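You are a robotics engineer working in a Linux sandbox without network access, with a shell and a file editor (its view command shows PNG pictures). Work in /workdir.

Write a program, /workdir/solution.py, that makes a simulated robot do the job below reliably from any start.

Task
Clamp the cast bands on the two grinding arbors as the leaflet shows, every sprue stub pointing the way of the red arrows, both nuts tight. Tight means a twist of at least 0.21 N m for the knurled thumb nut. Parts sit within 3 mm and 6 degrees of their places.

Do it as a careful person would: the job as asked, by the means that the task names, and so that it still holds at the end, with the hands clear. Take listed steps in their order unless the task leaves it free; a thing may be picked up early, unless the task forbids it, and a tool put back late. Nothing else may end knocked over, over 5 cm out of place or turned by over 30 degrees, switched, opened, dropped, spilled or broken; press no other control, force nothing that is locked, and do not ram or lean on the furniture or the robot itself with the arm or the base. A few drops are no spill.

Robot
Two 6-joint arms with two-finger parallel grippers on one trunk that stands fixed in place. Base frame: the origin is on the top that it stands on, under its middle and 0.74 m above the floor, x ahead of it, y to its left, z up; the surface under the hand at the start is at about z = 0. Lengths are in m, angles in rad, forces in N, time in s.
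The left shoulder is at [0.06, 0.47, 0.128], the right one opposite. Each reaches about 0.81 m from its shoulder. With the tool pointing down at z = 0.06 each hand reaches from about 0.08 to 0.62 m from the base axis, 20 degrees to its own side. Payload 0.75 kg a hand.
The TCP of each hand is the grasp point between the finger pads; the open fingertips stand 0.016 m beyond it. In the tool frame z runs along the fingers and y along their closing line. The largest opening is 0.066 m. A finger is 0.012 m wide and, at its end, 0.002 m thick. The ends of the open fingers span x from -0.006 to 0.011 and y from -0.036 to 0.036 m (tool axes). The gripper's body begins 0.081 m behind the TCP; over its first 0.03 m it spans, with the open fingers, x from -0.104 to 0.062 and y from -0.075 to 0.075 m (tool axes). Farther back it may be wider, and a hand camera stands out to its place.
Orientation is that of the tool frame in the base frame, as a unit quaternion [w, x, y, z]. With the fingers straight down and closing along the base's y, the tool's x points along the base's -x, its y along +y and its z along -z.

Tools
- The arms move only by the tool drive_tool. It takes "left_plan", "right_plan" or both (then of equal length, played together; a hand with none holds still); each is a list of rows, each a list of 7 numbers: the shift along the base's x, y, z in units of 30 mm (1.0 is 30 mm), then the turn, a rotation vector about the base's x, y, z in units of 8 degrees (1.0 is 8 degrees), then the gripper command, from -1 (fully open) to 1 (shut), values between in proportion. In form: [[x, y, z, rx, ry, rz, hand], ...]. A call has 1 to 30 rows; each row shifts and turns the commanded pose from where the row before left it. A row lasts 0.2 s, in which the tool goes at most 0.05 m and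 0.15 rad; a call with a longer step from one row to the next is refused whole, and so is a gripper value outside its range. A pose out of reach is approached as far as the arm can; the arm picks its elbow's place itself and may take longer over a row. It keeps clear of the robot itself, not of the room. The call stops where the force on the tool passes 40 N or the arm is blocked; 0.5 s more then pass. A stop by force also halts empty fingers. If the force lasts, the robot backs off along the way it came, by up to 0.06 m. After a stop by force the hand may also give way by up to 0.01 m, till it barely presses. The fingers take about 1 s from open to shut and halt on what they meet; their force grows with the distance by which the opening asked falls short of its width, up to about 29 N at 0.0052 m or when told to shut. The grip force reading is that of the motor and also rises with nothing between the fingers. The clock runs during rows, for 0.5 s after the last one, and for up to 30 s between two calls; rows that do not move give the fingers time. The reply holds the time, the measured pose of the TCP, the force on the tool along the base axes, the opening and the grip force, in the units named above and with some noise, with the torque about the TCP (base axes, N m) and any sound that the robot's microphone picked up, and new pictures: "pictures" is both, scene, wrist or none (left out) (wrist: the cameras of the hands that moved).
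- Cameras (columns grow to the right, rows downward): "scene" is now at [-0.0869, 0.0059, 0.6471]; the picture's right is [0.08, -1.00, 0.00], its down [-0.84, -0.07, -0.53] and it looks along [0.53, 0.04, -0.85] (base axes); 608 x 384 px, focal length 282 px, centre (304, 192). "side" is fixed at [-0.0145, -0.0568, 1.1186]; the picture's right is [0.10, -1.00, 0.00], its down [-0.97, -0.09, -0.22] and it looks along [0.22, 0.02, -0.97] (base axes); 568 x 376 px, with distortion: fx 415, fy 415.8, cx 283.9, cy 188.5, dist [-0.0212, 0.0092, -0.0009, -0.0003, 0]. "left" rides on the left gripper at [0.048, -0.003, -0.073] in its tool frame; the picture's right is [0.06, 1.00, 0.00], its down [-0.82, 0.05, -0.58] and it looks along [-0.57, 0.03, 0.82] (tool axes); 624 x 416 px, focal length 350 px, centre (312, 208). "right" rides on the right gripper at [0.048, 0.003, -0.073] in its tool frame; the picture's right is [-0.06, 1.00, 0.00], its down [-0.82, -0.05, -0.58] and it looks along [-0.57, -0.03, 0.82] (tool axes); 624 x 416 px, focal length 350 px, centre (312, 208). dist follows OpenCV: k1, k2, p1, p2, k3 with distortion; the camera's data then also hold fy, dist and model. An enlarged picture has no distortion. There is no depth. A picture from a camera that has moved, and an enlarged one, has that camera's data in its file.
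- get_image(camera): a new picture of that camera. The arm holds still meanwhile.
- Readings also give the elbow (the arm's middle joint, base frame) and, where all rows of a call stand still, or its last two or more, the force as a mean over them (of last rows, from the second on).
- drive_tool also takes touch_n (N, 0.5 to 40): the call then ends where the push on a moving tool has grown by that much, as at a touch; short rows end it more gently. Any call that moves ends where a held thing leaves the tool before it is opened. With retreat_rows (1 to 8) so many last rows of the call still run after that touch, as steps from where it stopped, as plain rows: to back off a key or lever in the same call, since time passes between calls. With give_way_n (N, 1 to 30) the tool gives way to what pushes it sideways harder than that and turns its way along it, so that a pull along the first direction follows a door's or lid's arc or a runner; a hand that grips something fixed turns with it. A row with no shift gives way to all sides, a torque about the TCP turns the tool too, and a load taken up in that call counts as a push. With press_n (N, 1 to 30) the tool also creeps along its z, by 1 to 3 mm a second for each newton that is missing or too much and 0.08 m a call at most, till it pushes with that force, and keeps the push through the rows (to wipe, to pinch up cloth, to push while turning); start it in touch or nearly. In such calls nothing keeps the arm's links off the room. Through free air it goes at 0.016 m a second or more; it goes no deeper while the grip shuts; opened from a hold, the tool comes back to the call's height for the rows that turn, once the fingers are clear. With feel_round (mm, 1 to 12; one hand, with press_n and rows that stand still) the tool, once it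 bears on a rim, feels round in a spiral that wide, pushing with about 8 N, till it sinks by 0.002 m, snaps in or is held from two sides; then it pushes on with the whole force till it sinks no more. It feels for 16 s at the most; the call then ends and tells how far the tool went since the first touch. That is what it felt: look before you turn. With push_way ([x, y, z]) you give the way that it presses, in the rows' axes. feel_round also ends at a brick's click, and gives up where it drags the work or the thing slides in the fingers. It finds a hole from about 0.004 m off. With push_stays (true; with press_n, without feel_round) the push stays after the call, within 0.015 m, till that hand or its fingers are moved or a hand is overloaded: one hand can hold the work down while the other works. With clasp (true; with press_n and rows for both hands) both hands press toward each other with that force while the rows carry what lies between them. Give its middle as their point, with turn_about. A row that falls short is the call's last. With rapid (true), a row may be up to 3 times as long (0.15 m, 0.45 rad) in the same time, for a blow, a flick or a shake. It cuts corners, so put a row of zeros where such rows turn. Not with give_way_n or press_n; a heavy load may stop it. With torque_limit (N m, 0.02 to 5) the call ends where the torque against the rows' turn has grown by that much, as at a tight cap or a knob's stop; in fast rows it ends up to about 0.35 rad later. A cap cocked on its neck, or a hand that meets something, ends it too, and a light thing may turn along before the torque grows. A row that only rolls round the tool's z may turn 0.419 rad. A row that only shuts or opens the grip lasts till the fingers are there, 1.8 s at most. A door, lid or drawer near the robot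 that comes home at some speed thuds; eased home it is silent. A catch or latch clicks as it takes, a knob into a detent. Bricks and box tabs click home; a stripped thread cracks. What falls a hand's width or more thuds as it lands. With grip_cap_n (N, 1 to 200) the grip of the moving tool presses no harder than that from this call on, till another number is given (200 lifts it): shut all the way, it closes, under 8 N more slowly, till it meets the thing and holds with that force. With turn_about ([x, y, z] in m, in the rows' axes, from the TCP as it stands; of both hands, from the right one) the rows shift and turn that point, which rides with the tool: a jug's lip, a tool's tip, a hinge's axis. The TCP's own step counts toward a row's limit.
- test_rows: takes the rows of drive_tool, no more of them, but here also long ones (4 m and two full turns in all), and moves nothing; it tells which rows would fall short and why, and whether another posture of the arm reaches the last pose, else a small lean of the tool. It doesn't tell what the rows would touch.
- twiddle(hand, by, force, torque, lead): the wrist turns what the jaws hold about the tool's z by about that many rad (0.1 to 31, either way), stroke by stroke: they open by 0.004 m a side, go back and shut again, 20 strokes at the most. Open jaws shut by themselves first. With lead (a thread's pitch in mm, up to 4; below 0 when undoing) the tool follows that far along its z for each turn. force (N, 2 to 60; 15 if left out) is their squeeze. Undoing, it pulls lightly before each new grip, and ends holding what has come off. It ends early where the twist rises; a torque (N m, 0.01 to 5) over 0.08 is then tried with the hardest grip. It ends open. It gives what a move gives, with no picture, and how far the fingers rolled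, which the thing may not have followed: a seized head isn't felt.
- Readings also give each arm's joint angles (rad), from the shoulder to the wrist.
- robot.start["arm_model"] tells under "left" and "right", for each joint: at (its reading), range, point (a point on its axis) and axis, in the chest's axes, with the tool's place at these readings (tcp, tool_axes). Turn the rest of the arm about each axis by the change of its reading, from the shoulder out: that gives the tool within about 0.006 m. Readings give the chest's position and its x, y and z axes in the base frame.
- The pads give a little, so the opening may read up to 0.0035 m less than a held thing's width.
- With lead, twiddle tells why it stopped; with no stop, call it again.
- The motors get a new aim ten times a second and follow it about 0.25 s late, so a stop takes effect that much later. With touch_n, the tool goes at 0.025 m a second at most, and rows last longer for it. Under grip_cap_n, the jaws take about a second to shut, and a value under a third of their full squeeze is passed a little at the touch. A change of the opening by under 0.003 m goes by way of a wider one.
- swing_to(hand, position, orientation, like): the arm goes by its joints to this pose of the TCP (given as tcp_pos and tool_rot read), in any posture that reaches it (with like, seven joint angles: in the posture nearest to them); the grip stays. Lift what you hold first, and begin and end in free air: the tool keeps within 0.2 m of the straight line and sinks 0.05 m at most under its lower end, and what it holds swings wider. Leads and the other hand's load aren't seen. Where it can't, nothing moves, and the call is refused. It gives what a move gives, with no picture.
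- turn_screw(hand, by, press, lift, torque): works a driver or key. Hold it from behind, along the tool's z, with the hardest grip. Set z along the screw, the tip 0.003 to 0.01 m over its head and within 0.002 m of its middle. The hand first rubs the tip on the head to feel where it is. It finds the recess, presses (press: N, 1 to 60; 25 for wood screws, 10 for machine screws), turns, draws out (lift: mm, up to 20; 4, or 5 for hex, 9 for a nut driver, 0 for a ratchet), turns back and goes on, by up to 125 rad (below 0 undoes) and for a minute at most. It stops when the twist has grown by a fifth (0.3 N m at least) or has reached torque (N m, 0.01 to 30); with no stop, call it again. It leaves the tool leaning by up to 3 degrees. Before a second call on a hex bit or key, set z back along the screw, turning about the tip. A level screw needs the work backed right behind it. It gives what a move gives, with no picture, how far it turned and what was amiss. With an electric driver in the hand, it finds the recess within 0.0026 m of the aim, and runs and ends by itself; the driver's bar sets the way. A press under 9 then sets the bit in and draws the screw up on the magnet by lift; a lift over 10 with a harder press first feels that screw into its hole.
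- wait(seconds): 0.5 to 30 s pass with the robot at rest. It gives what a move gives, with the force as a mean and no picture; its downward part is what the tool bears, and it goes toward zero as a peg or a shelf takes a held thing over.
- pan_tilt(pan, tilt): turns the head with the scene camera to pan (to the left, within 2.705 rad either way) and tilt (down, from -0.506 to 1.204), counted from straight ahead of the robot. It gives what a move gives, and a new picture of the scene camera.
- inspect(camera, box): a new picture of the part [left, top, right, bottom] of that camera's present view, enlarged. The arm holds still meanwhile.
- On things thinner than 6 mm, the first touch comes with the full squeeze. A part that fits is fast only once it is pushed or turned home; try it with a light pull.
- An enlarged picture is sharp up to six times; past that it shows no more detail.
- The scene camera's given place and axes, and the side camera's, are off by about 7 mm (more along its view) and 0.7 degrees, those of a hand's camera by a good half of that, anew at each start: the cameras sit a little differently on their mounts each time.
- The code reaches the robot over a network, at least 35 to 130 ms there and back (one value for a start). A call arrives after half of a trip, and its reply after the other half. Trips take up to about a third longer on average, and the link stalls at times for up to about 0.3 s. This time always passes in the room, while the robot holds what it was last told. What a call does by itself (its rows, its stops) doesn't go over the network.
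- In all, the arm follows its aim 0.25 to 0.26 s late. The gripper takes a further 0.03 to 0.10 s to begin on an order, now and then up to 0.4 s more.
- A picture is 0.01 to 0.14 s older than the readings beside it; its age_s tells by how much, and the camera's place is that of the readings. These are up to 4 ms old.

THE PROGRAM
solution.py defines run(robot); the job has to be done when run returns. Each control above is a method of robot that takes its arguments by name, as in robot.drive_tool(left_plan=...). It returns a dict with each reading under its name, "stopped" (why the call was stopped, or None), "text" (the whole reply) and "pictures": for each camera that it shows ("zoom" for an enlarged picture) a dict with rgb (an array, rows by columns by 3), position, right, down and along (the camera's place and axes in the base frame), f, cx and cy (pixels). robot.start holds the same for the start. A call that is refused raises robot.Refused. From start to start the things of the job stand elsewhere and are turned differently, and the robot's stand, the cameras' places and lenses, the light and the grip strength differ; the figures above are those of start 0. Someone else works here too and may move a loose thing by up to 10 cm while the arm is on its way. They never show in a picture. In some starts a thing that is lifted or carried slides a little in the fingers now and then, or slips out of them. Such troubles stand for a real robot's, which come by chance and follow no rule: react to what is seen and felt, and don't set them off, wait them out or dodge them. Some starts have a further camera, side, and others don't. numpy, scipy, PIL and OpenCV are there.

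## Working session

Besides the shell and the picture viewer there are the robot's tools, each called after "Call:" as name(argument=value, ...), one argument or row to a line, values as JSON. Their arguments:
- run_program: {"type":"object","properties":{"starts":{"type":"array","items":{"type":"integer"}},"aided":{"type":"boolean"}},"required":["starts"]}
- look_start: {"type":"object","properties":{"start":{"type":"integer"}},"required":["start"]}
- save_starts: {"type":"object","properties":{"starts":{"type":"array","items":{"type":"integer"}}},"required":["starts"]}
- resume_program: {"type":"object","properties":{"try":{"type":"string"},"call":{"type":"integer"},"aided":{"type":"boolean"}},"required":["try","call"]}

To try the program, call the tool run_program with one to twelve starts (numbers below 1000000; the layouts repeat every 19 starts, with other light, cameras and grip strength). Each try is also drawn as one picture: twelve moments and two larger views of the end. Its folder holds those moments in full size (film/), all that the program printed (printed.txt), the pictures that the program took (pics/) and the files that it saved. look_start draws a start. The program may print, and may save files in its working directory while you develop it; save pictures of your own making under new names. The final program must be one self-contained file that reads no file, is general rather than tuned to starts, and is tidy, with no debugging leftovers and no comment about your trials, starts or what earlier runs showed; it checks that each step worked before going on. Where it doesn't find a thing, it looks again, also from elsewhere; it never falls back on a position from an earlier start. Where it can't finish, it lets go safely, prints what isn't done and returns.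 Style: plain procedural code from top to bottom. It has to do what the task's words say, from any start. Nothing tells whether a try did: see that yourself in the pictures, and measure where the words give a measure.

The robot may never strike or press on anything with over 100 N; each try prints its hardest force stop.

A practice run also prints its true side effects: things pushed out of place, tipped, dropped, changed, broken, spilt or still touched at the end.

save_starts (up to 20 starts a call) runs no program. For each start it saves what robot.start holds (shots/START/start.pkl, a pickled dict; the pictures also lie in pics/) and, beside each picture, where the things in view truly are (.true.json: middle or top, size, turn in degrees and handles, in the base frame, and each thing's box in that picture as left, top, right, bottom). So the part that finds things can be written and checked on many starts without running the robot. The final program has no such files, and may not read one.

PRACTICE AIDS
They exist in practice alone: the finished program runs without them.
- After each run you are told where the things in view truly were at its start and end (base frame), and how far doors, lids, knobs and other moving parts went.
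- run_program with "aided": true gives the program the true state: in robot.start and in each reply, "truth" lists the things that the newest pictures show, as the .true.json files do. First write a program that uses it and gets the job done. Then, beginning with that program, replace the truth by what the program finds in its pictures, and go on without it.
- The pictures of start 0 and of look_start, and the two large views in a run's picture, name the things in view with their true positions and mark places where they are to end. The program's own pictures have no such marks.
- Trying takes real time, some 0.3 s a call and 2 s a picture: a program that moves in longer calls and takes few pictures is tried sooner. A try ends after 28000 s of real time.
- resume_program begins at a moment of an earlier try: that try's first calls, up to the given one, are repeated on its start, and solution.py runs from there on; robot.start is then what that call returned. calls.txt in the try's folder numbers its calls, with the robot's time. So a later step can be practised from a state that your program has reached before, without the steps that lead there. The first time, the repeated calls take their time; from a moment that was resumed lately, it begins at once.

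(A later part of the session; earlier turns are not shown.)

```bash
cd /workdir && cat src/e_survey.py
```

```text
# ---------------------------------------------------------------- the bench

def park(robot, shop, arm):
    if not arm["parked"]:
        spot = np.array([0.33, 0.43 * arm["side"], 0.17 if "aim" in arm else 0.28, 0])
        if "aim" in arm:
            rise(robot, arm)
            travel(robot, shop, arm, spot)
        swing(robot, arm, spot)
        arm["parked"] = True


def find_leaflet(view):
    """The outline that the leaflet covers on the table as this camera sees it, and the ends of its lower edge."""
    points = grid([0.36, 0], (0.26, 0.5), 2 * MM, 0)
    dimmest = sample(view["rgb"], project(view, points)).min(2)
    _, labels, stats, _ = cv2.connectedComponentsWithStats((dimmest > 1.7 * np.median(dimmest[:100])).astype(np.uint8))
    if len(stats) < 2 or stats[1:, cv2.CC_STAT_AREA].max() < 1000:
        return None, None
    paper = points[labels == 1 + stats[1:, cv2.CC_STAT_AREA].argmax()][:, :2].astype(np.float32)
    hull = cv2.approxPolyDP(cv2.convexHull(paper), 5 * MM, True)[:, 0]
    sides = [(a, b) for a, b in zip(hull, np.roll(hull, -1, 0)) if a[0] + b[0] < 2 * hull[:, 0].mean()]
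    return hull, max(sides, key=lambda side: abs(side[0][1] - side[1][1]))


def find_plate(robot, shop):
    """Fixes the plate's pose, and from it the scene camera's error and white balance."""
    for pan in (0, 0.25, -0.25):
        head = view_of(robot.pan_tilt(pan=pan, tilt=1.2)["pictures"]["scene"])
        head["hidden"] = np.zeros(head["rgb"].shape[:2], np.uint8)
        hull = find_leaflet(head)[0]
        if hull is not None:
            cv2.fillPoly(head["hidden"], [np.round(project(head, np.c_[hull, np.zeros(len(hull))])).astype(np.int32)], 255)
        plate = plate_match(head, [0.25, 0], (0.25, 0.3), 2 * MM, np.arange(-40, 41, 5) * DEGREE)
        close = view_of(enlarged(robot, "scene", head, plate[:3, 3], 5))
        plate = plate_match(close, plate[:3, 3], (0.08, 0.1), MM, heading(plate[:, 0]) + np.arange(-6, 7, 2) * DEGREE)
        outline = plate_outline(carried(np.linalg.inv(plate), close["pose"][:3, 3]))
        step, _, support = track(close, outline, plate, variances(0.01, 0.015, 0.012, 0.03), (4, 3, 2, 1.5, 1, 1))
        #T tr('plate',nudged(plate,step)[:3,3],support); keep('plate',view=close,head=head['rgb'].astype(np.uint8))
        if support > 0.55:
            seen = nudged(plate, step)
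            shop["plate"] = level([*seen[:2, 3], 0], heading(seen[:, 0]))
            shop["arbors"] = carried(shop["plate"], ARBORS)
            shop["correction"], shop["gains"] = shop["plate"] @ np.linalg.inv(seen), white_balance(close, seen)
            return
    raise RuntimeError("the plate with the arbors was not found")


def scene_view(shop, picture):
    view = view_of(picture, shop["gains"])
    return dict(view, pose=shop["correction"] @ view["pose"])


def could_lie_at(shop, view, kind, place):
    """False for the robot, for drawings on the leaflet and for whatever is on an arbor."""
    sight = np.array([at_height(view, place, z) for z in np.arange(0.02, 0.105, 0.005)])
    margin = 25 * MM if kind.endswith("collar") else 5 * MM
    return (min(apart(sight, arbor).min() for arbor in shop["arbors"]) > 0.016 and apart(place, [0, 0]) > 0.06
            and all(apart(place, arm["shoulder"]) > 0.125 for arm in shop["arms"])
            and (shop["paper"] is None or cv2.pointPolygonTest(shop["paper"], tuple(map(float, place[:2])), True) < -margin))


def sightings(shop, view, middle, half):
    """The parts still needed that seem to lie in this stretch of the picture."""
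    found = []
    for kind in sorted(set(shop["needed"])):
        image, step = likeness(view, kind, 0.6), 2 * MM if kind == "bar" else MM
        points = grid(middle, np.add(half, 0.07 if kind == "bar" else 0.016), step, levels_of(kind)[0])
        yaws = np.arange(0, 180, 5) * DEGREE
        scores = bar_scores(view, image, points, step, yaws) if kind == "bar" else round_scores(view, image, kind, points, step)[None]
        score = scores.max(0)
        for row, column in np.argwhere((score > 0.2) & (score == ndimage.maximum_filter(score, 25))):
            place = points[row, column]
            if could_lie_at(shop, view, kind, place + [0, 0, SHAPES[kind][2]]):
                found.append(dict(kind=kind, pose=level(place, yaws[scores[:, row, column].argmax()]), score=score[row, column]))
    return found


def take_stock(shop, found):
    """Keeps the best sighting at each place, and no more of a kind than are needed. Places tried in vain count less."""
    shop["parts"] = []
    for part in found:
        misses = sum(part["kind"] == kind and apart(part["pose"][:3, 3], place) < 0.012 for kind, place in shop["misses"])
        part["worth"] = part["score"] * 0.6 ** misses
    for part in sorted(found, key=lambda part: -part["worth"]):
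        kind, place = part["kind"], part["pose"][:3, 3]
        if (part["worth"] > 0.18 and sum(other["kind"] == kind for other in shop["parts"]) < shop["needed"].count(kind)
                and all(apart(place, other["pose"][:3, 3]) > 0.018 for other in shop["parts"])):
            shop["parts"].append(part)
    #T tr('stock',*['%s(%d,%d)%.2f'%(p['kind'][:5],*(p['pose'][:2,3]*1000),p['score']) for p in sorted(shop['parts'],key=lambda p:p['kind'])])


def survey(robot, shop):
    """With both arms out of the way, maps the loose parts and the free table from the head's camera."""
    for arm in shop["arms"]:
        park(robot, shop, arm)
    if "plate" not in shop:
        find_plate(robot, shop)
    head = scene_view(shop, picture_of(robot, "scene"))
    shop["paper"], shop["paper edge"] = find_leaflet(head)
    found = []
    for x, power in ((0.36, 3.0), (0.07, 2.4)):
        for y in (0.28, 0, -0.28):
            view = scene_view(shop, enlarged(robot, "scene", head, np.array([x, y, 0]), power))
            found += sightings(shop, view, (x, y), (0.17, 0.18))
            #T keep('tile',view=view,middle=(x,y))
    take_stock(shop, found)
    points = grid([0.2, 0], (0.3, 0.46), 4 * MM, 0)
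    covered = sample(likeness(head, "table", 0.6), project(head, points)) < 0.25
    shop["clutter"] = points[cv2.morphologyEx(covered.astype(np.uint8), cv2.MORPH_OPEN, np.ones((2, 2), np.uint8)) > 0]
    #T keep('shop',shop={k:v for k,v in shop.items() if k!='arms'},view=head)


# ---------------------------------------------------------------- room to move

def column(place, radius, low, high):
    return np.vstack([arc([*place[:2], z], radius, count=10)[:, :3] for z in np.linspace(low, high, int((high - low) / 0.012) + 2)])


def obstacles(shop, spare=None, radius=0.0):
    """Points on all that the hand must not touch, less those within the radius round one place."""
    points = [shop["clutter"] + [0, 0, PLATE_TOP]]
    points += [column([0.005 - 0.18 * z, 0], 0.026, z, z) for z in np.arange(0.02, 0.4, 0.02)] + [column([0, 0], 0.052, 0.02, 0.02)]
    for arbor in shop["arbors"]:
        points += [column(arbor, 0.014, SEAT, CONE_TOP), column(arbor, 0.008, CONE_TOP, STUD_TOP)]
    for part in shop["parts"]:
        top = part["pose"][2, 3] + SHAPES[part["kind"]][2]
        for x in np.linspace(-0.048, 0.048, 9) if part["kind"] == "bar" else [0]:
            points.append(column(carried(part["pose"], [x, 0, 0]), SHAPES[part["kind"]][0], top - 0.006, top))
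    if shop["paper"] is not None:
        edge = line([*shop["paper edge"][0], 0], [*shop["paper edge"][1], 0], 30, 0)[:, :3]
        points += [edge + [0.3 * z, 0, z] for z in np.arange(0, 0.26, 0.015)]
    points = np.vstack(points)
    return points if spare is None else points[apart(points, spare) > radius]


def room(arm, points, spot, opening):
    """How far the hand at this spot stays from the points; -1 if the arm cannot be there."""
    way = spot[:3] + [0, 0, WRIST] - arm["shoulder"]
    if np.linalg.norm(way) > REACH or apart(way, [0, 0]) < 0.12 or abs(spot[3] - heading(way)) > arm["range"][5, 1] - 0.1:
        return -1.0
    near = points[(apart(points, spot) < 0.16) & (points[:, 2] > spot[2] - 2 * MM)] - spot[:3]
    x, y, z = (near @ rotation([0, 0, spot[3]]) * [-1, 1, 1]).T[..., None]
    widths = HAND[:, 2] + opening / 2 * (np.arange(len(HAND)) < 3)
    outside = np.maximum([np.maximum(HAND[:, 0] - x, x - HAND[:, 1]), np.abs(y) - widths, np.maximum(HAND[:, 3] - z, z - HAND[:, 4])], 0)
    return np.linalg.norm(outside, axis=0).min(initial=0.04)


def yaws_like(yaw):
    return np.add.outer(wrapped(yaw), 2 * np.pi * np.array([-1, 0, 1])).ravel()


def best_yaw(arm, points, place, opening, yaws, near):
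    """Of these yaws, the one nearest to a given one that leaves the hand enough room."""
    return max(yaws, key=lambda yaw: min(room(arm, points, np.r_[place, yaw], opening), 0.015) - 0.001 * abs(yaw - near))


def rise(robot, arm):
    spot = spot_of(arm)
    if spot[2] < TRAVEL - 0.008:
        glide(robot, arm, np.r_[spot[:2], TRAVEL, spot[3]], 0.02)


def travel(robot, shop, arm, goal):
    """Goes over the studs to the goal, by the clearest of a few ways. A held part is not carried over an arbor."""
    start, points = spot_of(arm), obstacles(shop)
    points = points[points[:, 2] > TRAVEL - 0.012]
    ways = [[goal], [np.r_[start[:3], goal[3]], goal], [np.r_[goal[:3], start[3]], goal]]
    for x in (-0.09, -0.045, 0.045, 0.09):
        for y in (0.06, 0.2):
            via = carried(shop["plate"], [x, y * arm["side"], TRAVEL])
            ways += [[np.r_[via, yaw], goal] for yaw in (start[3], goal[3])] + [[np.r_[via, start[3]], np.r_[via, goal[3]], goal]]
    best, best_merit = None, -np.inf
    for way in ways:
        legs = [(a, b, max(apart(a, b) / 0.03, abs(b[3] - a[3]) / 0.125)) for a, b in zip([start] + way, way)]
        merit = -0.0001 * sum(rows + 4 for _, _, rows in legs)
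        if merit + 0.02 <= best_merit:
            continue
        spots = np.vstack([way_between(arm, a, b, int(1.5 * rows) + 1) for a, b, rows in legs])
        clear = min(0.02, *(room(arm, points, spot, arm["opening"]) for spot in spots))
        if arm["opening"] == 0:
            clear = min(clear, max(0.008, min(apart(spots, arbor).min() for arbor in shop["arbors"]) - 0.008))
        if merit + clear > best_merit:
            best, best_merit = way, merit + clear
    #T tr('travel',len(best),best_merit)
    for spot in best:
        glide(robot, arm, spot)


def bring_in(robot, shop, arm):
    """Makes this the only arm over the bench."""
    for other in shop["arms"]:
        if other is not arm:
            park(robot, shop, other)
    arm["parked"] = False


def search(robot, shop):
    """Looks over the bench with both hands' cameras, for what is hidden from the head's."""
    found, points = list(shop["parts"]), obstacles(shop)
    x, y = shop["plate"][:2, 3]
    for arm in shop["arms"]:
        bring_in(robot, shop, arm)
        for place, yaw in (([x, y + 0.05 * arm["side"]], 0), ([x, y + 0.05 * arm["side"]], -2.6), ([0.36, 0.2 * arm["side"]], 0),
                           ([0.3, 0.38 * arm["side"]], 0), ([0.12, 0.2 * arm["side"]], 0), ([-0.02, 0.22 * arm["side"]], -0.5)):
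            yaw = best_yaw(arm, points, [*place, TRAVEL], arm["opening"], ALL_YAWS, yaw * arm["side"])
            if room(arm, points, np.r_[place, TRAVEL, yaw], arm["opening"]) > 0.01:
                travel(robot, shop, arm, np.r_[place, TRAVEL, yaw])
                view = hand_view(arm, picture_of(robot, arm["hand"]))
                found += sightings(shop, view, place, (0.16, 0.16))
                #T keep('search',view=view)
    take_stock(shop, found)


def calibrate(robot, shop, arm):
    """Learns the arm's errors and its camera's place from views of the plate and of its own fingers."""
    plate, points, fingers, gains = shop["plate"], obstacles(shop), False, []
    for views in (((0, 0.07, 0.16, 0), (0, 0.06, 0.12, 45), (-0.02, 0.03, 0.118, 0), (0, 0.04, 0.12, -80), (0, 0.04, 0.12, -140)),
                  ((0, 0.03, 0.14, -110), (0, 0.05, 0.14, -45), (-0.01, 0.0, 0.14, 0), (0, 0.04, 0.14, 25))):
        pictures = []
        for x, y, z, yaw in views:
            spot = np.r_[carried(plate, [x, y * arm["side"], z]), heading(plate[:, 0]) + arm["side"] * yaw * DEGREE]
            away = np.array([0.2, 0.47 * arm["side"]]) - spot[:2]
            while room(arm, points, spot, OPEN) < 0.015 and apart(spot, plate[:3, 3]) < 0.15:
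                spot[:2] += 0.01 * away / np.linalg.norm(away)
            if room(arm, points, spot, OPEN) >= 0.015:
                travel(robot, shop, arm, spot)
                pictures.append(picture_of(robot, arm["hand"]))
        #T keep('cal0',arm=dict(arm),pictures=pictures,plate=plate)
        fingers = fingers or (len(pictures) > 2 and learn_from_fingers(arm, pictures))
        for searching in (True, False):
            for picture in list(pictures):
                if learn_from_plate(arm, hand_view(arm, picture), plate, searching):
                    gains.append(white_balance(hand_view(arm, picture), plate))
                    pictures = [other for other in pictures if other is not picture]
        #T e=arm['errors'];tr('cal',fingers,len(gains),len(pictures),np.degrees(e[:6]),e[6],e[7:13]*1000,np.degrees(e[13:]));keep('cal',arm=dict(arm))
        if fingers and len(gains) > 3:
            break
    if not fingers or len(gains) < 3:
        raise RuntimeError(f"the {arm['hand']} hand's camera could not be checked against the plate")
    arm["gains"] = np.median(gains, 0)
```

```bash
cd /workdir && cat src/f_task.py
```

```text
# ---------------------------------------------------------------- handling one part

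ALL_YAWS = np.arange(-270, 271, 10) * DEGREE


def opening_for(kind):
    return 2 * SHAPES[kind][0] + 12 * MM


def grip_spot(kind, pose, yaw):
    """Where the fingertips grip the part. The pads' middle is a little off the wrist's axis; a nut goes on the axis."""
    height = {"nut": 6.5, "bar": 1.5, "small collar": 5, "large collar": 5}.get(kind, 0.8) * MM
    off = 0 if kind == "nut" else 3 * MM
    return np.r_[pose[:3, 3] + [off * np.cos(yaw), off * np.sin(yaw), height], yaw]


def over(spot, z=TRAVEL):
    return np.r_[spot[:2], z, spot[3]]


def can_work_at(arm, place):
    return np.linalg.norm([*place[:2], TRAVEL + WRIST] - arm["shoulder"]) < REACH - 0.004


def plan_grip(robot, shop, arm, kind, pose, goal, aligned):
    """The yaws at which to take the part and to put it at the goal with most room for the hand, or None."""
    spots, rooms, tested = [], [], {}
    for end in (pose, goal):
        points = obstacles(shop, end[:3, 3], 0.075 if kind == "bar" and end is pose else SHAPES[kind][0] + 0.008)
        spots.append(lambda yaw, end=end: grip_spot(kind, end, yaw))
        rooms.append(lru_cache(None)(lambda yaw, end=end, points=points: min(
            room(arm, points, spot, opening_for(kind)) for spot in (grip_spot(kind, end, yaw), over(grip_spot(kind, end, yaw))))))
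    offsets = np.array([0, 180] if kind == "bar" else range(0, 360, 10)) * DEGREE
    offsets = offsets[np.abs(np.sin(offsets)) < 0.8] if kind in BANDS else offsets
    failed = np.array([spot[3] for spot in shop["bad grips"] if apart(spot, pose[:3, 3]) < 0.01])
    now, plans = spot_of(arm)[3], []
    for offset in offsets:
        turns = heading(goal[:, 0]) + offset + np.array([0, np.pi] if kind == "bar" else [0])
        for take, put in product(yaws_like(heading(pose[:, 0]) + offset), yaws_like(turns) if aligned else ALL_YAWS):
            clear = min(rooms[0](take), rooms[1](put))
            effort = abs(take - now) + abs(put - take) + abs(put) + (10 * np.sin(offset) ** 2 if kind in BANDS else 0)
            effort += 10 * np.sum(np.abs(wrapped(failed - take)) < 0.4)
            if clear > 2 * MM:
                plans.append((min(clear, 0.015) + 0.1 * min(rooms[1](put), 0.015) - 0.0005 * effort, take, put))
    for merit, *yaws in sorted(plans, reverse=True):
        for end, yaw in enumerate(yaws):
            if (end, yaw) not in tested:
                tested[end, yaw] = can_go_down_to(robot, arm, spots[end](yaw))
            if not tested[end, yaw]:
                break
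        else:
            #T tr('plan',np.degrees(yaws),merit,rooms[0](yaws[0]),rooms[1](yaws[1]))
            return yaws
    return None


def free_place(shop, kind, arms):
    """A level pose on the bare table, with room round it, that these arms reach."""
    points = obstacles(shop)
    points = points[points[:, 2] < 0.13]
    margins = np.where(points[:, 2] > 0.04, 0.03, 0)
    places = [p for p in grid([0.2, 0], (0.14, 0.16), 0.008, 0).reshape(-1, 3) if all(can_work_at(arm, p) for arm in arms)]
    poses = [level(p, yaw) for p in places for yaw in ((0, np.pi / 2) if kind == "bar" else (0,))]
    body = np.c_[np.linspace(-0.05, 0.05, 5), np.zeros((5, 2))] if kind == "bar" else np.zeros((1, 3))
    gaps = [min(0.06, *((apart(points, p) - margins).min() for p in carried(pose, body)))
            - 0.01 * apart(pose[:3, 3], shop["plate"][:3, 3]) for pose in poses]
    #T tr('free',poses[np.argmax(gaps)][:3,3]*1000,max(gaps))
    if max(gaps) < 0.02:
        raise RuntimeError(f"there is no free place to set the {kind} down")
    return poses[np.argmax(gaps)]


def look_at(robot, arm, kind, pose, reach):
    width = 2 * reach + (0.1 if kind == "bar" else 0.036)
    return locate(close_view(robot, arm, pose[:3, 3] + [0, 0, SHAPES[kind][2] / 2], width), kind, pose, reach)


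def find_from_above(robot, shop, arm, kind, pose):
    """Looks for the part near this pose from over it, and if need be once more from another side."""
    yaws = yaws_like(heading(pose[:, 0]) + np.array([0, np.pi])) if kind == "bar" else ALL_YAWS
    points = obstacles(shop)
    for attempt in range(2):
        yaw = best_yaw(arm, points[points[:, 2] > 0.04], np.r_[pose[:2, 3], 0.04], opening_for(kind), yaws, spot_of(arm)[3])
        if room(arm, points, np.r_[pose[:2, 3], TRAVEL, yaw], arm["opening"]) < 3 * MM:
            break
        travel(robot, shop, arm, np.r_[pose[:2, 3], TRAVEL, yaw])
        seen = look_at(robot, arm, kind, pose, 0.028)
        if seen is not None:
            return seen
        yaws = yaws[np.abs(wrapped(yaws - yaw)) > 1.5]
    return None


def holding(arm, kind):
    return arm["opening"] == 0 and -3.5 * MM < arm["gap"] - 2 * SHAPES[kind][0] < 1.5 * MM


def close_on(robot, arm, kind, pose, yaw):
    """Comes down round the part and grips it. Gives its pose in the tool's frame, or None."""
    spot = grip_spot(kind, pose, yaw)
    left = settle(robot, arm, over(spot, pose[2, 3] + SHAPES[kind][2] + 0.002), 0.008, 2.5 * MM, 2.5 * MM)
    if np.abs(left[:3]).max() < 5 * MM:
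        left = settle(robot, arm, spot, 0.004, 1.5 * MM, 0.9 * MM)
    if np.abs(left[:3]).max() > 3 * MM:
        return None
    held = np.linalg.inv(true_tool(arm, arm["joints"], arm["errors"])) @ pose
    held[1, 3] = 0
    set_opening(robot, arm, 0)
    return held if holding(arm, kind) else None


def take(robot, shop, arm, kind, pose, yaw):
    """Looks at the part from close by, grips and lifts it. Gives its pose in the tool's frame, or None."""
    spot = grip_spot(kind, pose, yaw)
    if abs(yaw - spot_of(arm)[3]) > 0.05:
        travel(robot, shop, arm, over(spot))
    arm["opening"] = opening_for(kind)
    glide(robot, arm, over(spot, max(levels_of(kind)) + SHAPES[kind][2] + 0.014), 0.02)
    seen = look_at(robot, arm, kind, pose, 0.009)
    if seen is None:
        return None
    if kind in BANDS or kind == "bar":
        yaw += wrapped(2 * (heading(seen[:, 0]) - heading(pose[:, 0]))) / 2
    held = close_on(robot, arm, kind, seen, yaw)
    if held is not None:
        glide(robot, arm, spot_of(arm) + [0, 0, 0.016, 0], 0.005, free=False)
        rise(robot, arm)
    return held if holding(arm, kind) else None


def seen_in_hand(robot, arm, kind, held):
    """The held part's pose in the tool's frame as the hand's camera sees it now."""
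    expected = true_tool(arm, arm["joints"], arm["errors"]) @ held
    view = close_view(robot, arm, expected[:3, 3] + [0, 0, SHAPES[kind][2] / 2], 0.11 if kind == "bar" else 0.055)
    image, expected = likeness(view, kind, 1.0), view["tool"] @ held
    axes = np.kron(np.eye(2), view["tool"][:3, :3])
    fits = []
    for start, slide, tilt in ((expected, 0.8 * MM, 0.02), (match_part(view, image, kind, expected, 0.009)[0], 3 * MM, 0.2)):
        spread = axes @ np.diag(np.array([slide, 0.5 * MM, slide, 0.01, tilt, 0.02]) ** 2) @ axes.T
        fits.append(fit_part(view, image, kind, start, spread))
    pose, support = fits[0] if fits[0][1] > fits[1][1] - 0.08 else fits[1]
    if support < 0.5:
        pose = expected
    if kind in BANDS:
        turned, clarity = along_stub(view, image, kind, pose)
        pose = turned if clarity > 0.25 else pose
    #T new=np.linalg.inv(view['tool'])@pose;tr('held',new[:3,3]*1000,'change',np.round(difference(new,held)*[1000,1000,1000,57.3,57.3,57.3],1),[round(f[1],2) for f in fits]);keep('held',view=view,kind=kind,T=pose,held=held)
    return np.linalg.inv(view["tool"]) @ pose


def spot_for(held, goal, yaw, z):
    """The spot at which the held part's underside is over the goal at height z."""
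    return np.r_[[*goal[:2, 3], z] - (tool_at(np.array([0, 0, 0, yaw])) @ held)[:3, 3], yaw]


def let_go(robot, arm, kind):
    set_opening(robot, arm, opening_for(kind))
    rise(robot, arm)


def set_down(robot, shop, arm, kind, held, goal, yaw):
    """Puts the held part on the table, at this yaw of the hand or else at any, and notes where it is."""
    if yaw is None:
        yaws = yaws_like(heading(goal[:, 0]) + np.array([0, np.pi])) if kind == "bar" else ALL_YAWS
        yaw = best_yaw(arm, obstacles(shop), goal[:3, 3], opening_for(kind), yaws, spot_of(arm)[3])
    travel(robot, shop, arm, over(spot_for(held, goal, yaw, 0)))
    for z, pace in ((0.02, 0.02), (0.001, 0.004)):
        if holding(arm, kind):
            glide(robot, arm, spot_for(held, goal, yaw, z), pace, free=z > 0.005)
    if holding(arm, kind):
        pose = true_tool(arm, arm["joints"], arm["errors"]) @ held
        shop["parts"].append(dict(kind=kind, pose=level([*pose[:2, 3], 0], heading(pose[:, 0])), score=2, worth=2))
    let_go(robot, arm, kind)


def put_on(robot, shop, arm, kind, held, goal, yaw):
    """Lowers the held part over its arbor, or the bar over both. Gives its pose in the hand and whether it got down."""
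    points = obstacles(shop)
    square = level(goal[:3, 3], heading(shop["plate"][:, 0]))
    beside = [np.r_[carried(square, [x, 0, 0])[:2], TRAVEL, yaw] for x in (-0.035, 0.035)]
    travel(robot, shop, arm, max(beside, key=lambda spot: min(0.015, room(arm, points, spot, 0.03)) - 0.01 * apart(spot, spot_of(arm))))
    for attempt in range(3):
        if not holding(arm, kind):
            break
        held = seen_in_hand(robot, arm, kind, held)
        if kind in BANDS or kind == "bar":
            period = 2 * np.pi if kind in BANDS else np.pi
            turn = heading(goal[:, 0]) - heading((tool_at(np.array([0, 0, 0, yaw])) @ held)[:, 0])
            yaw += (turn + period / 2) % period - period / 2
        settle(robot, arm, spot_for(held, goal, yaw, STUD_TOP + 0.012), 0.015, 3.5 * MM, 5 * MM)
        if kind in ("bar", "nut"):
            settle(robot, arm, spot_for(held, goal, yaw, STUD_TOP + 0.006), 0.004, 1.5 * MM, 2 * MM)
            settle(robot, arm, spot_for(held, goal, yaw, STUD_TOP + 0.002), 0.003, 0.8 * MM, 1.5 * MM)
            stages = [(STUD_TOP - 0.005, 0.002), (goal[2, 3] + 0.001, 0.003)]
        else:
            settle(robot, arm, spot_for(held, goal, yaw, CONE_TOP + 0.002), 0.008, 2 * MM, 3 * MM)
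            stages = [(max(SHANK_TOP - 0.007, goal[2, 3] + 0.002), 0.004), (goal[2, 3] + 0.002, 0.006)]
        for z, pace in stages:
            left = glide(robot, arm, spot_for(held, goal, yaw, z), pace, free=False)
            if left[2] < -3 * MM or not holding(arm, kind):
                break
        else:
            if abs(left[3]) > DEGREE or left[2] < -1.5 * MM:
                glide(robot, arm, spot_for(held, goal, yaw, z), pace, free=False)
            return held, True
        #T tr('JAM',left*1000)
        if holding(arm, kind):
            glide(robot, arm, spot_for(held, goal, yaw, STUD_TOP + 0.012), 0.008, free=False)
    return held, False


def seen_on_arbor(robot, shop, arm, kind, goal):
    """Looks at the seat from the side of the arrows. Gives the pose of the part there, or None."""
    outer, bore, height, _, _ = SHAPES[kind]
    facing = heading(shop["plate"][:, 0])
    place = carried(level(goal[:3, 3], facing), [0 if kind == "bar" else -0.03, 0, 0])[:2]
    travel(robot, shop, arm, np.r_[place, TRAVEL, spot_of(arm)[3] if kind == "bar" else facing])
    view = close_view(robot, arm, goal[:3, 3] + [0, 0, height / 2], 0.12 if kind == "bar" else 0.05)
    image = likeness(view, kind, 1.0)
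    pose, support = fit_part(view, image, kind, goal, variances(0.8 * MM, 1.0 * MM, 0.01, 0.01), kind not in ("bar", "nut"))
    face = arc([0, 0, height], (outer + bore) / 2, heading(carried(np.linalg.inv(pose), view["pose"][:3, 3])), 1.0)[:, :3]
    tint = sample(image, project(view, carried(pose, face))[None]).mean()
    pose, clarity = along_stub(view, image, kind, pose) if kind in BANDS else (pose, 1)
    #T tr('placed',np.round(difference(pose,goal)*[1000,1000,1000,57.3,57.3,57.3],1),'sup',support,'tint',tint,'stub',clarity);keep('placed',view=view,kind=kind,T=pose,goal=goal)
    there = np.abs(difference(pose, goal)[:3]).max() < 3.5 * MM and support > 0.5 and tint > 0.2 and clarity > 0.1
    return pose if there else None


def turn_band(robot, shop, arm, kind, pose, goal):
    """Turns a band on its arbor till the stub points along the arrow."""
    pose = level(goal[:3, 3], heading(pose[:, 0]))
    yaws = plan_grip(robot, shop, arm, kind, pose, goal, True)
    if yaws is None:
        raise RuntimeError(f"there is no room to turn the {kind} on its arbor")
    arm["opening"] = opening_for(kind)
    travel(robot, shop, arm, over(grip_spot(kind, pose, yaws[0])))
    held = close_on(robot, arm, kind, pose, yaws[0])
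    if held is not None:
        for yaw in np.linspace(*yaws, int(abs(yaws[1] - yaws[0]) / 0.6) + 2)[1:]:
            glide(robot, arm, spot_for(held, goal, yaw, goal[2, 3] + 0.001), free=False)
    let_go(robot, arm, kind)


def twist_after(robot, arm, angle):
    """Turns the wrist clockwise by a small step. Gives the torque against it, the joint's friction included."""
    return roll(robot, arm, -angle, 0.1)[arm["hand"] + "_ft_torque"][2]


def wring(robot, arm):
    """Grips the seated nut and turns on in small steps till it is firm or the fingers slip. Gives the hardest twist."""
    friction = np.median([twist_after(robot, arm, 2 * DEGREE) for _ in range(3)])
    set_opening(robot, arm, 0)
    twists = [0]
    while holding(arm, "nut") and len(twists) < 13 and max(twists) < FIRM and twists[-1] > max(twists) - 0.1:
        twists.append(twist_after(robot, arm, 2 * DEGREE) - friction)
    #T tr('wring',friction,np.round(twists,2))
    return max(twists)


def screw_down(robot, shop, arm, goal):
    """Runs the held nut down its stud in long strokes of the wrist, then tightens it. Gives the twist reached."""
    points = obstacles(shop, goal[:3, 3], 0.016)
    grip = np.r_[goal[:2, 3], THREAD_START]
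    clear = np.array([room(arm, points, np.r_[grip, yaw], opening_for("nut")) > 0.012 for yaw in ALL_YAWS])
    runs = ndimage.label(clear)[0]
    span = ALL_YAWS[runs == np.bincount(runs, clear).argmax()]
    #T tr('span',span[0],span[-1]);keep('state',arm=dict(arm),shop=dict(shop,arms=[dict(a) for a in shop['arms']]),goal=goal,n=robot.n)
    twists, seated, turned = [0], False, 0
    while turned < 12 * 2 * np.pi and len(twists) < 7:
        start = spot_of(arm)[3]
        if seated:
            twists.append(wring(robot, arm))
            if max(twists) >= FIRM or sum(twist > TIGHT + 0.02 for twist in twists) >= 2:
                break
            seated = max(twists[-2:]) > 0.08 or len(twists) % 2 == 0
        else:
            set_opening(robot, arm, 0)
            if not holding(arm, "nut"):
                break
            angle = max(0.3, start - span[0])
            seated = bool(roll(robot, arm, -angle, 0.4, angle / (2 * np.pi) * PITCH, torque_limit=0.12)["stopped"])
            turned += max(0.5, start - spot_of(arm)[3])
            #T tr('stroke',spot_of(arm)*[1000,1000,1000,57.3],turned/6.283)
            #T if seated: keep('state',arm=dict(arm),shop=dict(shop,arms=[dict(a) for a in shop['arms']]),goal=goal,n=robot.n)
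        set_opening(robot, arm, opening_for("nut"))
        if not seated or spot_of(arm)[3] < span[0] + 0.6:
            roll(robot, arm, span[-1] - spot_of(arm)[3], 0.44)
        if np.abs(spot_of(arm)[:3] - grip).max() > (0.7 if seated else 1.2) * MM:
            settle(robot, arm, np.r_[grip, spot_of(arm)[3]], 0.003, (0.9 if seated else 1.5) * MM, 1.5 * MM)
    return max(twists)


def finish_nut(robot, shop, arm, goal):
    twist = screw_down(robot, shop, arm, goal)
    let_go(robot, arm, "nut")
    if twist < TIGHT or seen_on_arbor(robot, shop, arm, "nut", goal) is None:
        raise RuntimeError(f"a nut is not down on the bar and tight (twist {twist:.2f} N m)")
    print(f"nut tightened to {twist:.2f} N m")


def finish_band(robot, shop, arm, kind, seen, goal):
    for attempt in range(4):
        if seen is not None and abs(difference(seen, goal)[5]) < (3 if attempt < 2 else 5) * DEGREE:
            return
        if seen is not None:
            turn_band(robot, shop, arm, kind, seen, goal)
        seen = seen_on_arbor(robot, shop, arm, kind, goal)
    raise RuntimeError(f"the stub of a {kind} does not point along the arrow")


def mount(robot, shop, arm, kind, held, goal, yaw):
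    """Puts the held part in its place and checks it there. False if it has to be picked up anew."""
    stop = frame([*goal[:2, 3], THREAD_START], goal[:3, :3]) if kind == "nut" else goal
    held, down = put_on(robot, shop, arm, kind, held, stop, yaw)
    if not down and holding(arm, kind):
        set_down(robot, shop, arm, kind, held, free_place(shop, kind, [arm]), None)
        return False
    if not (down and kind == "nut"):
        let_go(robot, arm, kind)
        seen = seen_on_arbor(robot, shop, arm, kind, stop)
        if seen is None:
            survey(robot, shop)
            return False
        if kind in BANDS:
            finish_band(robot, shop, arm, kind, seen, goal)
        if kind == "nut":
            travel(robot, shop, arm, over(grip_spot(kind, stop, spot_of(arm)[3])))
            close_on(robot, arm, kind, stop, spot_of(arm)[3])
    if kind == "nut":
        finish_nut(robot, shop, arm, goal)
    return True


def next_part(robot, shop, kind):
    """The best known part of this kind. Without one, the head looks again, then the hands."""
    for look in (None, survey, search):
        if look:
            look(robot, shop)
        known = [part for part in shop["parts"] if part["kind"] == kind]
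        if known:
            part = max(known, key=lambda part: part["worth"])
            shop["parts"] = [other for other in shop["parts"] if other is not part]
            return part["pose"]
    raise RuntimeError(f"no {kind} was found")


def fit_one(robot, shop, kind, goal):
    """Brings one part of this kind to its goal, by way of the table if one arm cannot do it in one grip."""
    for attempt in range(10):
        pose = next_part(robot, shop, kind)
        place = pose[:3, 3]
        arm = max(shop["arms"], key=lambda arm: (can_work_at(arm, place), can_work_at(arm, goal[:3, 3]),
                                                 -max(apart(arm["shoulder"], place), apart(arm["shoulder"], goal[:3, 3]))))
        #T tr('=====',kind,arm['hand'],place,'attempt',attempt)
        bring_in(robot, shop, arm)
        pose = find_from_above(robot, shop, arm, kind, pose)
        if pose is None:
            shop["misses"].append((kind, place))
            survey(robot, shop)
            continue
        target, yaws = goal, plan_grip(robot, shop, arm, kind, pose, goal, kind in BANDS or kind == "bar")
        if yaws is None:
            target = free_place(shop, kind, shop["arms"])
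            yaws = plan_grip(robot, shop, arm, kind, pose, target, kind == "bar")
        if yaws is None:
            raise RuntimeError(f"there is no room to grip the {kind}")
        held = take(robot, shop, arm, kind, pose, yaws[0])
        if held is None:
            shop["bad grips"].append(grip_spot(kind, pose, yaws[0]))
            let_go(robot, arm, kind)
            survey(robot, shop)
        elif target is not goal:
            set_down(robot, shop, arm, kind, held, target, yaws[1])
        elif mount(robot, shop, arm, kind, held, goal, yaws[1]):
            return
    raise RuntimeError(f"the {kind} could not be put on")


def assemble(robot, shop):
    survey(robot, shop)
    for arm in shop["arms"]:
        bring_in(robot, shop, arm)
        calibrate(robot, shop, arm)
    z = SEAT
    for step in STEPS:
        for kind, arbor in zip(step, ARBORS if len(step) == 2 else [ARBORS.mean(0)]):
            fit_one(robot, shop, kind, shop["plate"] @ level(arbor + [0, 0, z], np.pi / 2 if kind == "bar" else np.pi))
            shop["needed"].remove(kind)
        z += SHAPES[step[0]][2]


def run(robot):
    shop = dict(arms=[new_arm(robot.start, hand) for hand in HANDS], needed=[kind for step in STEPS for kind in step], misses=[])
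    shop["bad grips"] = []
    try:
        assemble(robot, shop)
    except (RuntimeError, robot.Refused) as trouble:
        #T tr(traceback.format_exc())
        print(f"Stopped: {trouble}. Not done: {', '.join(shop['needed'])}.")
    for arm in shop["arms"]:
        if arm["opening"] == 0:
            set_opening(robot, arm, arm["gap"] + 12 * MM)
        park(robot, shop, arm)
```

```bash
cd /workdir && cat build.sh dev.py mkexp.py tv.py sv.py lib.py p1.py; cat exp.py | head -50; ls runs; nproc
```

```text
#!/bin/bash
# build.sh exp|dev|final
cd /workdir
case $1 in
 exp) cat src/[a-d]_*.py exp.py dev.py > solution.py;;
 dev) cat src/*.py | sed 's/^\( *\)#T /\1/' > solution.py; cat dev.py >> solution.py;;
 final) cat src/*.py | grep -v '^ *#T ' > solution.py;;
esac
python3 -c "import ast;ast.parse(open('solution.py').read())"; wc -l solution.py

# ---- development wrapper
import pickle, traceback, time as _time
np.set_printoptions(precision=4, suppress=True, linewidth=200)
LOG=[];TR=[]
def tr(*a):
    TR.append(' '.join(str(np.round(x,4)) if isinstance(x,(float,np.floating,np.ndarray)) else str(x) for x in a))
def keep(tag,**k):
    LOG.append((tag,k))
def pack(x):
    if isinstance(x,dict): return {k:pack(v) for k,v in x.items()}
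    if isinstance(x,list): return [pack(v) for v in x]
    if isinstance(x,np.ndarray) and x.ndim>1 and min(x.shape[:2])>300:
        if x.ndim==2: return ('IMG',cv2.imencode('.png',x.astype(np.uint8))[1].tobytes())
        return ('IMG',cv2.imencode('.jpg',np.clip(x+0.5*(x.dtype!=np.uint8),0,255).astype(np.uint8),[1,93,cv2.IMWRITE_JPEG_SAMPLING_FACTOR,cv2.IMWRITE_JPEG_SAMPLING_FACTOR_444])[1].tobytes())
    return x
class Rec:
    def __init__(s,r): s.r=r; s.start=r.start; s.Refused=r.Refused; s.n=0; s.last={}
    def __getattr__(s,name):
        def f(**k):
            try: r=getattr(s.r,name)(**k)
            except s.Refused as e: tr('REFUSED',name,e); raise
            s.n+=1; s.last=r
            if 'time_s' in r and name!='get_image':
                h=k.get('hand') or ('left' if 'left_plan' in k else 'right')
                extra=[l for l in r['text'].split('\n') if not l.startswith(('left','right','chest','head','time','stop'))]
                tr('  #%d %.1f'%(s.n,r['time_s']),name[:5],h[0],'F',r[h+'_contact_force'],'T',r[h+'_ft_torque'][2],'gap',r[h+'_finger_gap'],r[h+'_grip_force'],r['stopped'] or '',*extra)
            return r
        return f
_glide=glide
def glide(robot,arm,goal,*a,**k):
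    l=_glide(robot,arm,goal,*a,**k); TR[-1 if TR[-1].startswith('  #') else -2]+=' | to %s left %s'%(np.round(goal*[1000,1000,1000,57.3],1),np.round(l*[1000,1000,1000,57.3],1)); return l
_run=run
def run(robot):
    t=_time.process_time()
    try: _run(Rec(robot))
    except Exception: s=traceback.format_exc(); tr(s); print(s[-600:])
    tr('cpu',_time.process_time()-t)
    pickle.dump([(t,pack(k)) for t,k in LOG],open('log.pkl','wb')); open('trace.txt','w').write('\n'.join(TR)+'\n')
# mkexp.py RUN index : builds solution.py from src + exp.py with the saved state embedded
import sys,pickle,base64,zlib,re,glob
L=pickle.load(open(f'runs/{sys.argv[1]}/log.pkl','rb'));st=[k for t,k in L if t=='state'][int(sys.argv[2])]
import numpy as np
for a in st['shop']['arms']+[st['arm']]: a['lens']=dict(a['lens'],rgb=np.zeros(a['lens']['rgb'].shape[:2],bool))
print('state at call',st['n'])
src=''.join(open(f).read() for f in sorted(glob.glob('src/*.py')));src=re.sub(r'(?m)^( *)#T ',r'\1',src)
src+='\nimport pickle,base64,zlib\nSTATE=pickle.loads(zlib.decompress(base64.b64decode(%r)))\n'%base64.b64encode(zlib.compress(pickle.dumps(st)))
open('solution.py','w').write(src+open('exp.py').read()+open('dev.py').read())
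import sys,re
# tv.py RUN [from to] [all]: compact trace
L=open(f'runs/{sys.argv[1]}/trace.txt').read().split('\n')
a,b=(int(sys.argv[2]),int(sys.argv[3])) if len(sys.argv)>3 else (0,99999)
full=len(sys.argv)>4
n=0
for l in L:
    m=re.match(r'  #(\d+)',l)
    if m: n=int(m.group(1))
    if not a<=n<=b: continue
    l=l.replace('np.float64','').replace('drive ','')
    l=re.sub(r'\s+',' ',l).replace('[ ','[').replace(' ]',']').strip()
    l=re.sub(r'(\d+\.\d\d)\d+',r'\1',l) if not l.startswith(('#','=')) else l
    if m and not full:
        k=re.search(r'left \[(.*)\]',l); big=k and max(abs(float(x)) for x in k.group(1).split())>5
        txt=re.search(r'gap [\d.]+ [\d.]+ (.*?)(\||$)',l)
        if not big and not (txt and txt.group(1).strip()): continue
    if l.startswith('travel') and not full and float(l.split()[2])>0.005: continue
    print(l[:260] if not l.startswith('stock') else l[:330])
from lib import *
import sys
L=raw(sys.argv[1]);tags=sys.argv[2].split(',');cols=int(sys.argv[3]);sc=float(sys.argv[4]);ims=[]
for i,(t,k) in enumerate(L):
    if (t in tags or tags==['all'] or str(i) in tags) and 'view' in k:
        v=unpack(k['view']);im=draw(v,np.zeros((0,3)),sc,gain=1.5)
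        if k.get('T') is not None:
            T=k['T'];im=draw(v,carried(T,part_outline(k['kind'],carried(np.linalg.inv(T),v['pose'][:3,3]))[:,:3]),sc,im=im)
            if 'band' in k['kind']: draw(v,carried(T,[[SHAPES[k['kind']][0]+d*MM,0,.0033] for d in np.arange(5,8,.1)]),sc,(255,0,255),im)
        w=im.shape[1];im=im[:,w//6:-w//6].copy() if len(sys.argv)<6 else im
        cv2.putText(im,f"{i} {t} {k.get('kind','')}",(3,12),0,0.45,(255,255,255),1);ims.append(im)
tile(ims,cols,'v/a.png')
import pickle,glob
for _f in sorted(glob.glob('/workdir/src/[a-y]_*.py')): exec(compile(open(_f).read(),_f,'exec'))
np.set_printoptions(precision=4, suppress=True, linewidth=200)
from tile import tile
def unpack(x):
    if isinstance(x,dict): return {k:unpack(v) for k,v in x.items()}
    if isinstance(x,list): return [unpack(v) for v in x]
    if isinstance(x,tuple) and len(x)==2 and isinstance(x[0],str) and x[0]=='IMG':
        im=cv2.imdecode(np.frombuffer(x[1],np.uint8),-1);return im.astype(np.float32) if im.ndim==3 else im
    return x
def raw(run): return pickle.load(open(f'/workdir/runs/{run}/log.pkl','rb'))
def load(run,tags=None): return [(t,unpack(k) if tags is None or t in tags else k) for t,k in raw(run)]
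def pic(r): return list(r['pictures'].values())[0]
def draw(v,P,scale=1,col=(0,255,255),im=None,gain=1.3):
    if im is None: im=cv2.resize(np.clip(v['rgb'][...,::-1]*gain,0,255).astype(np.uint8),None,fx=scale,fy=scale,interpolation=cv2.INTER_CUBIC)
    for u in (project(v,P)+0.5)*scale-0.5:
        if 0<=u[0]<im.shape[1]-1 and 0<=u[1]<im.shape[0]-1: im[int(round(u[1])),int(round(u[0]))]=col
    return im
def crop(im,u,h):
    im=cv2.copyMakeBorder(im,h,h,h,h,0);x,y=np.clip(np.round(u).astype(int),0,[im.shape[1]-2*h,im.shape[0]-2*h]);return im[y:y+2*h,x:x+2*h].copy()
def kind_of(n):
    for k in SHAPES:
        if all(w in n for w in k.split()): return k
def truth(s):
    import json
    T={}
    for f in glob.glob(f'/workdir/shots/{s}/pics/*.true.json'):
        for t in json.load(open(f))['things']:
            if 'centre' in t: T[(t['name'],tuple(t['centre']))]=t
    return list(T.values())
from lib import *
import sys
def check(view,kind,goal):
    outer,bore,height,_,_=SHAPES[kind]
    image=likeness(view,kind,1.0)
    pose,support=fit_part(view,image,kind,goal,variances(0.8*MM,1.0*MM,0.01,0.01),kind not in('bar','nut'))
    face=arc([0,0,height],(outer+bore)/2,heading(carried(np.linalg.inv(pose),view['pose'][:3,3])),1.0)[:,:3]
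    return np.r_[difference(pose,goal)[:3]*1000,support,sample(image,project(view,carried(pose,face))[None]).mean()]
R={}
nxt={'rose band':['black spacer','small collar'],'yellow band':['blue spacer','large collar'],'black spacer':['rose band'],'blue spacer':['yellow band']}
for run in sys.argv[1:]:
    for t,k in load(run):
        if t=='placed':
            g=k['goal'].copy();kind=k['kind']
            if kind=='nut': g[2,3]=0.0795;R.setdefault('NEG nut+4',[]).append(check(k['view'],kind,nudged(g,np.r_[0,0,-.004,0,0,0])))
            R.setdefault(kind,[]).append(check(k['view'],kind,g))
            for n in nxt.get(kind,[]): R.setdefault('NEG '+n,[]).append(check(k['view'],n,nudged(g,np.r_[0,0,SHAPES[kind][2],0,0,0])))
for n,v in sorted(R.items()): print('%-18s'%n,len(v),np.round(np.min(v,0),2),np.round(np.max(v,0),2))
def run(robot):
    shop,goal=STATE['shop'],STATE['goal'];arm=[a for a in shop['arms'] if a['hand']==STATE['arm']['hand']][0]
    note(arm,robot.start);arm['aim']=sagged(arm,arm['joints']);arm['opening']=0.039
    rise(robot,arm);swing(robot,arm,np.r_[goal[:2,3],0.14,1.7])
    pose=level([*goal[:2,3],0.0815]);close_on(robot,arm,'nut',pose,1.7)
    def nut():
        r=robot.get_image(camera='left');t=[t for t in r['truth'] if 'nut' in t['name'] and t['centre'][2]>0.05]
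        tr('truth',t[0] if t and robot.n<20 else [(x['yaw'],x['centre'][2]) for x in t])
    nut();roll(robot,arm,-1.1,0.13);nut()
    for i in range(45):
        r=roll(robot,arm,-0.03,0.13);TR[-1]+=' yaw %.2f lead %.4f z %.1f'%(spot_of(arm)[3]*57.3,arm['aim'][5]-arm['joints'][5],spot_of(arm)[2]*1000)
        if i%4==3: nut()
        if r['stopped']: break
002_start0
003_start0
004_start0
005_start0
007_start0
007_start22
007_start24
007_start9
008_start0
009_start0
010_start0
011_start0
012_start0
013_start0
014_start0
014_start1
014_start3
015_start0
016_start1
016_start12
016_start16
016_start18
016_start4
016_start8
2
```

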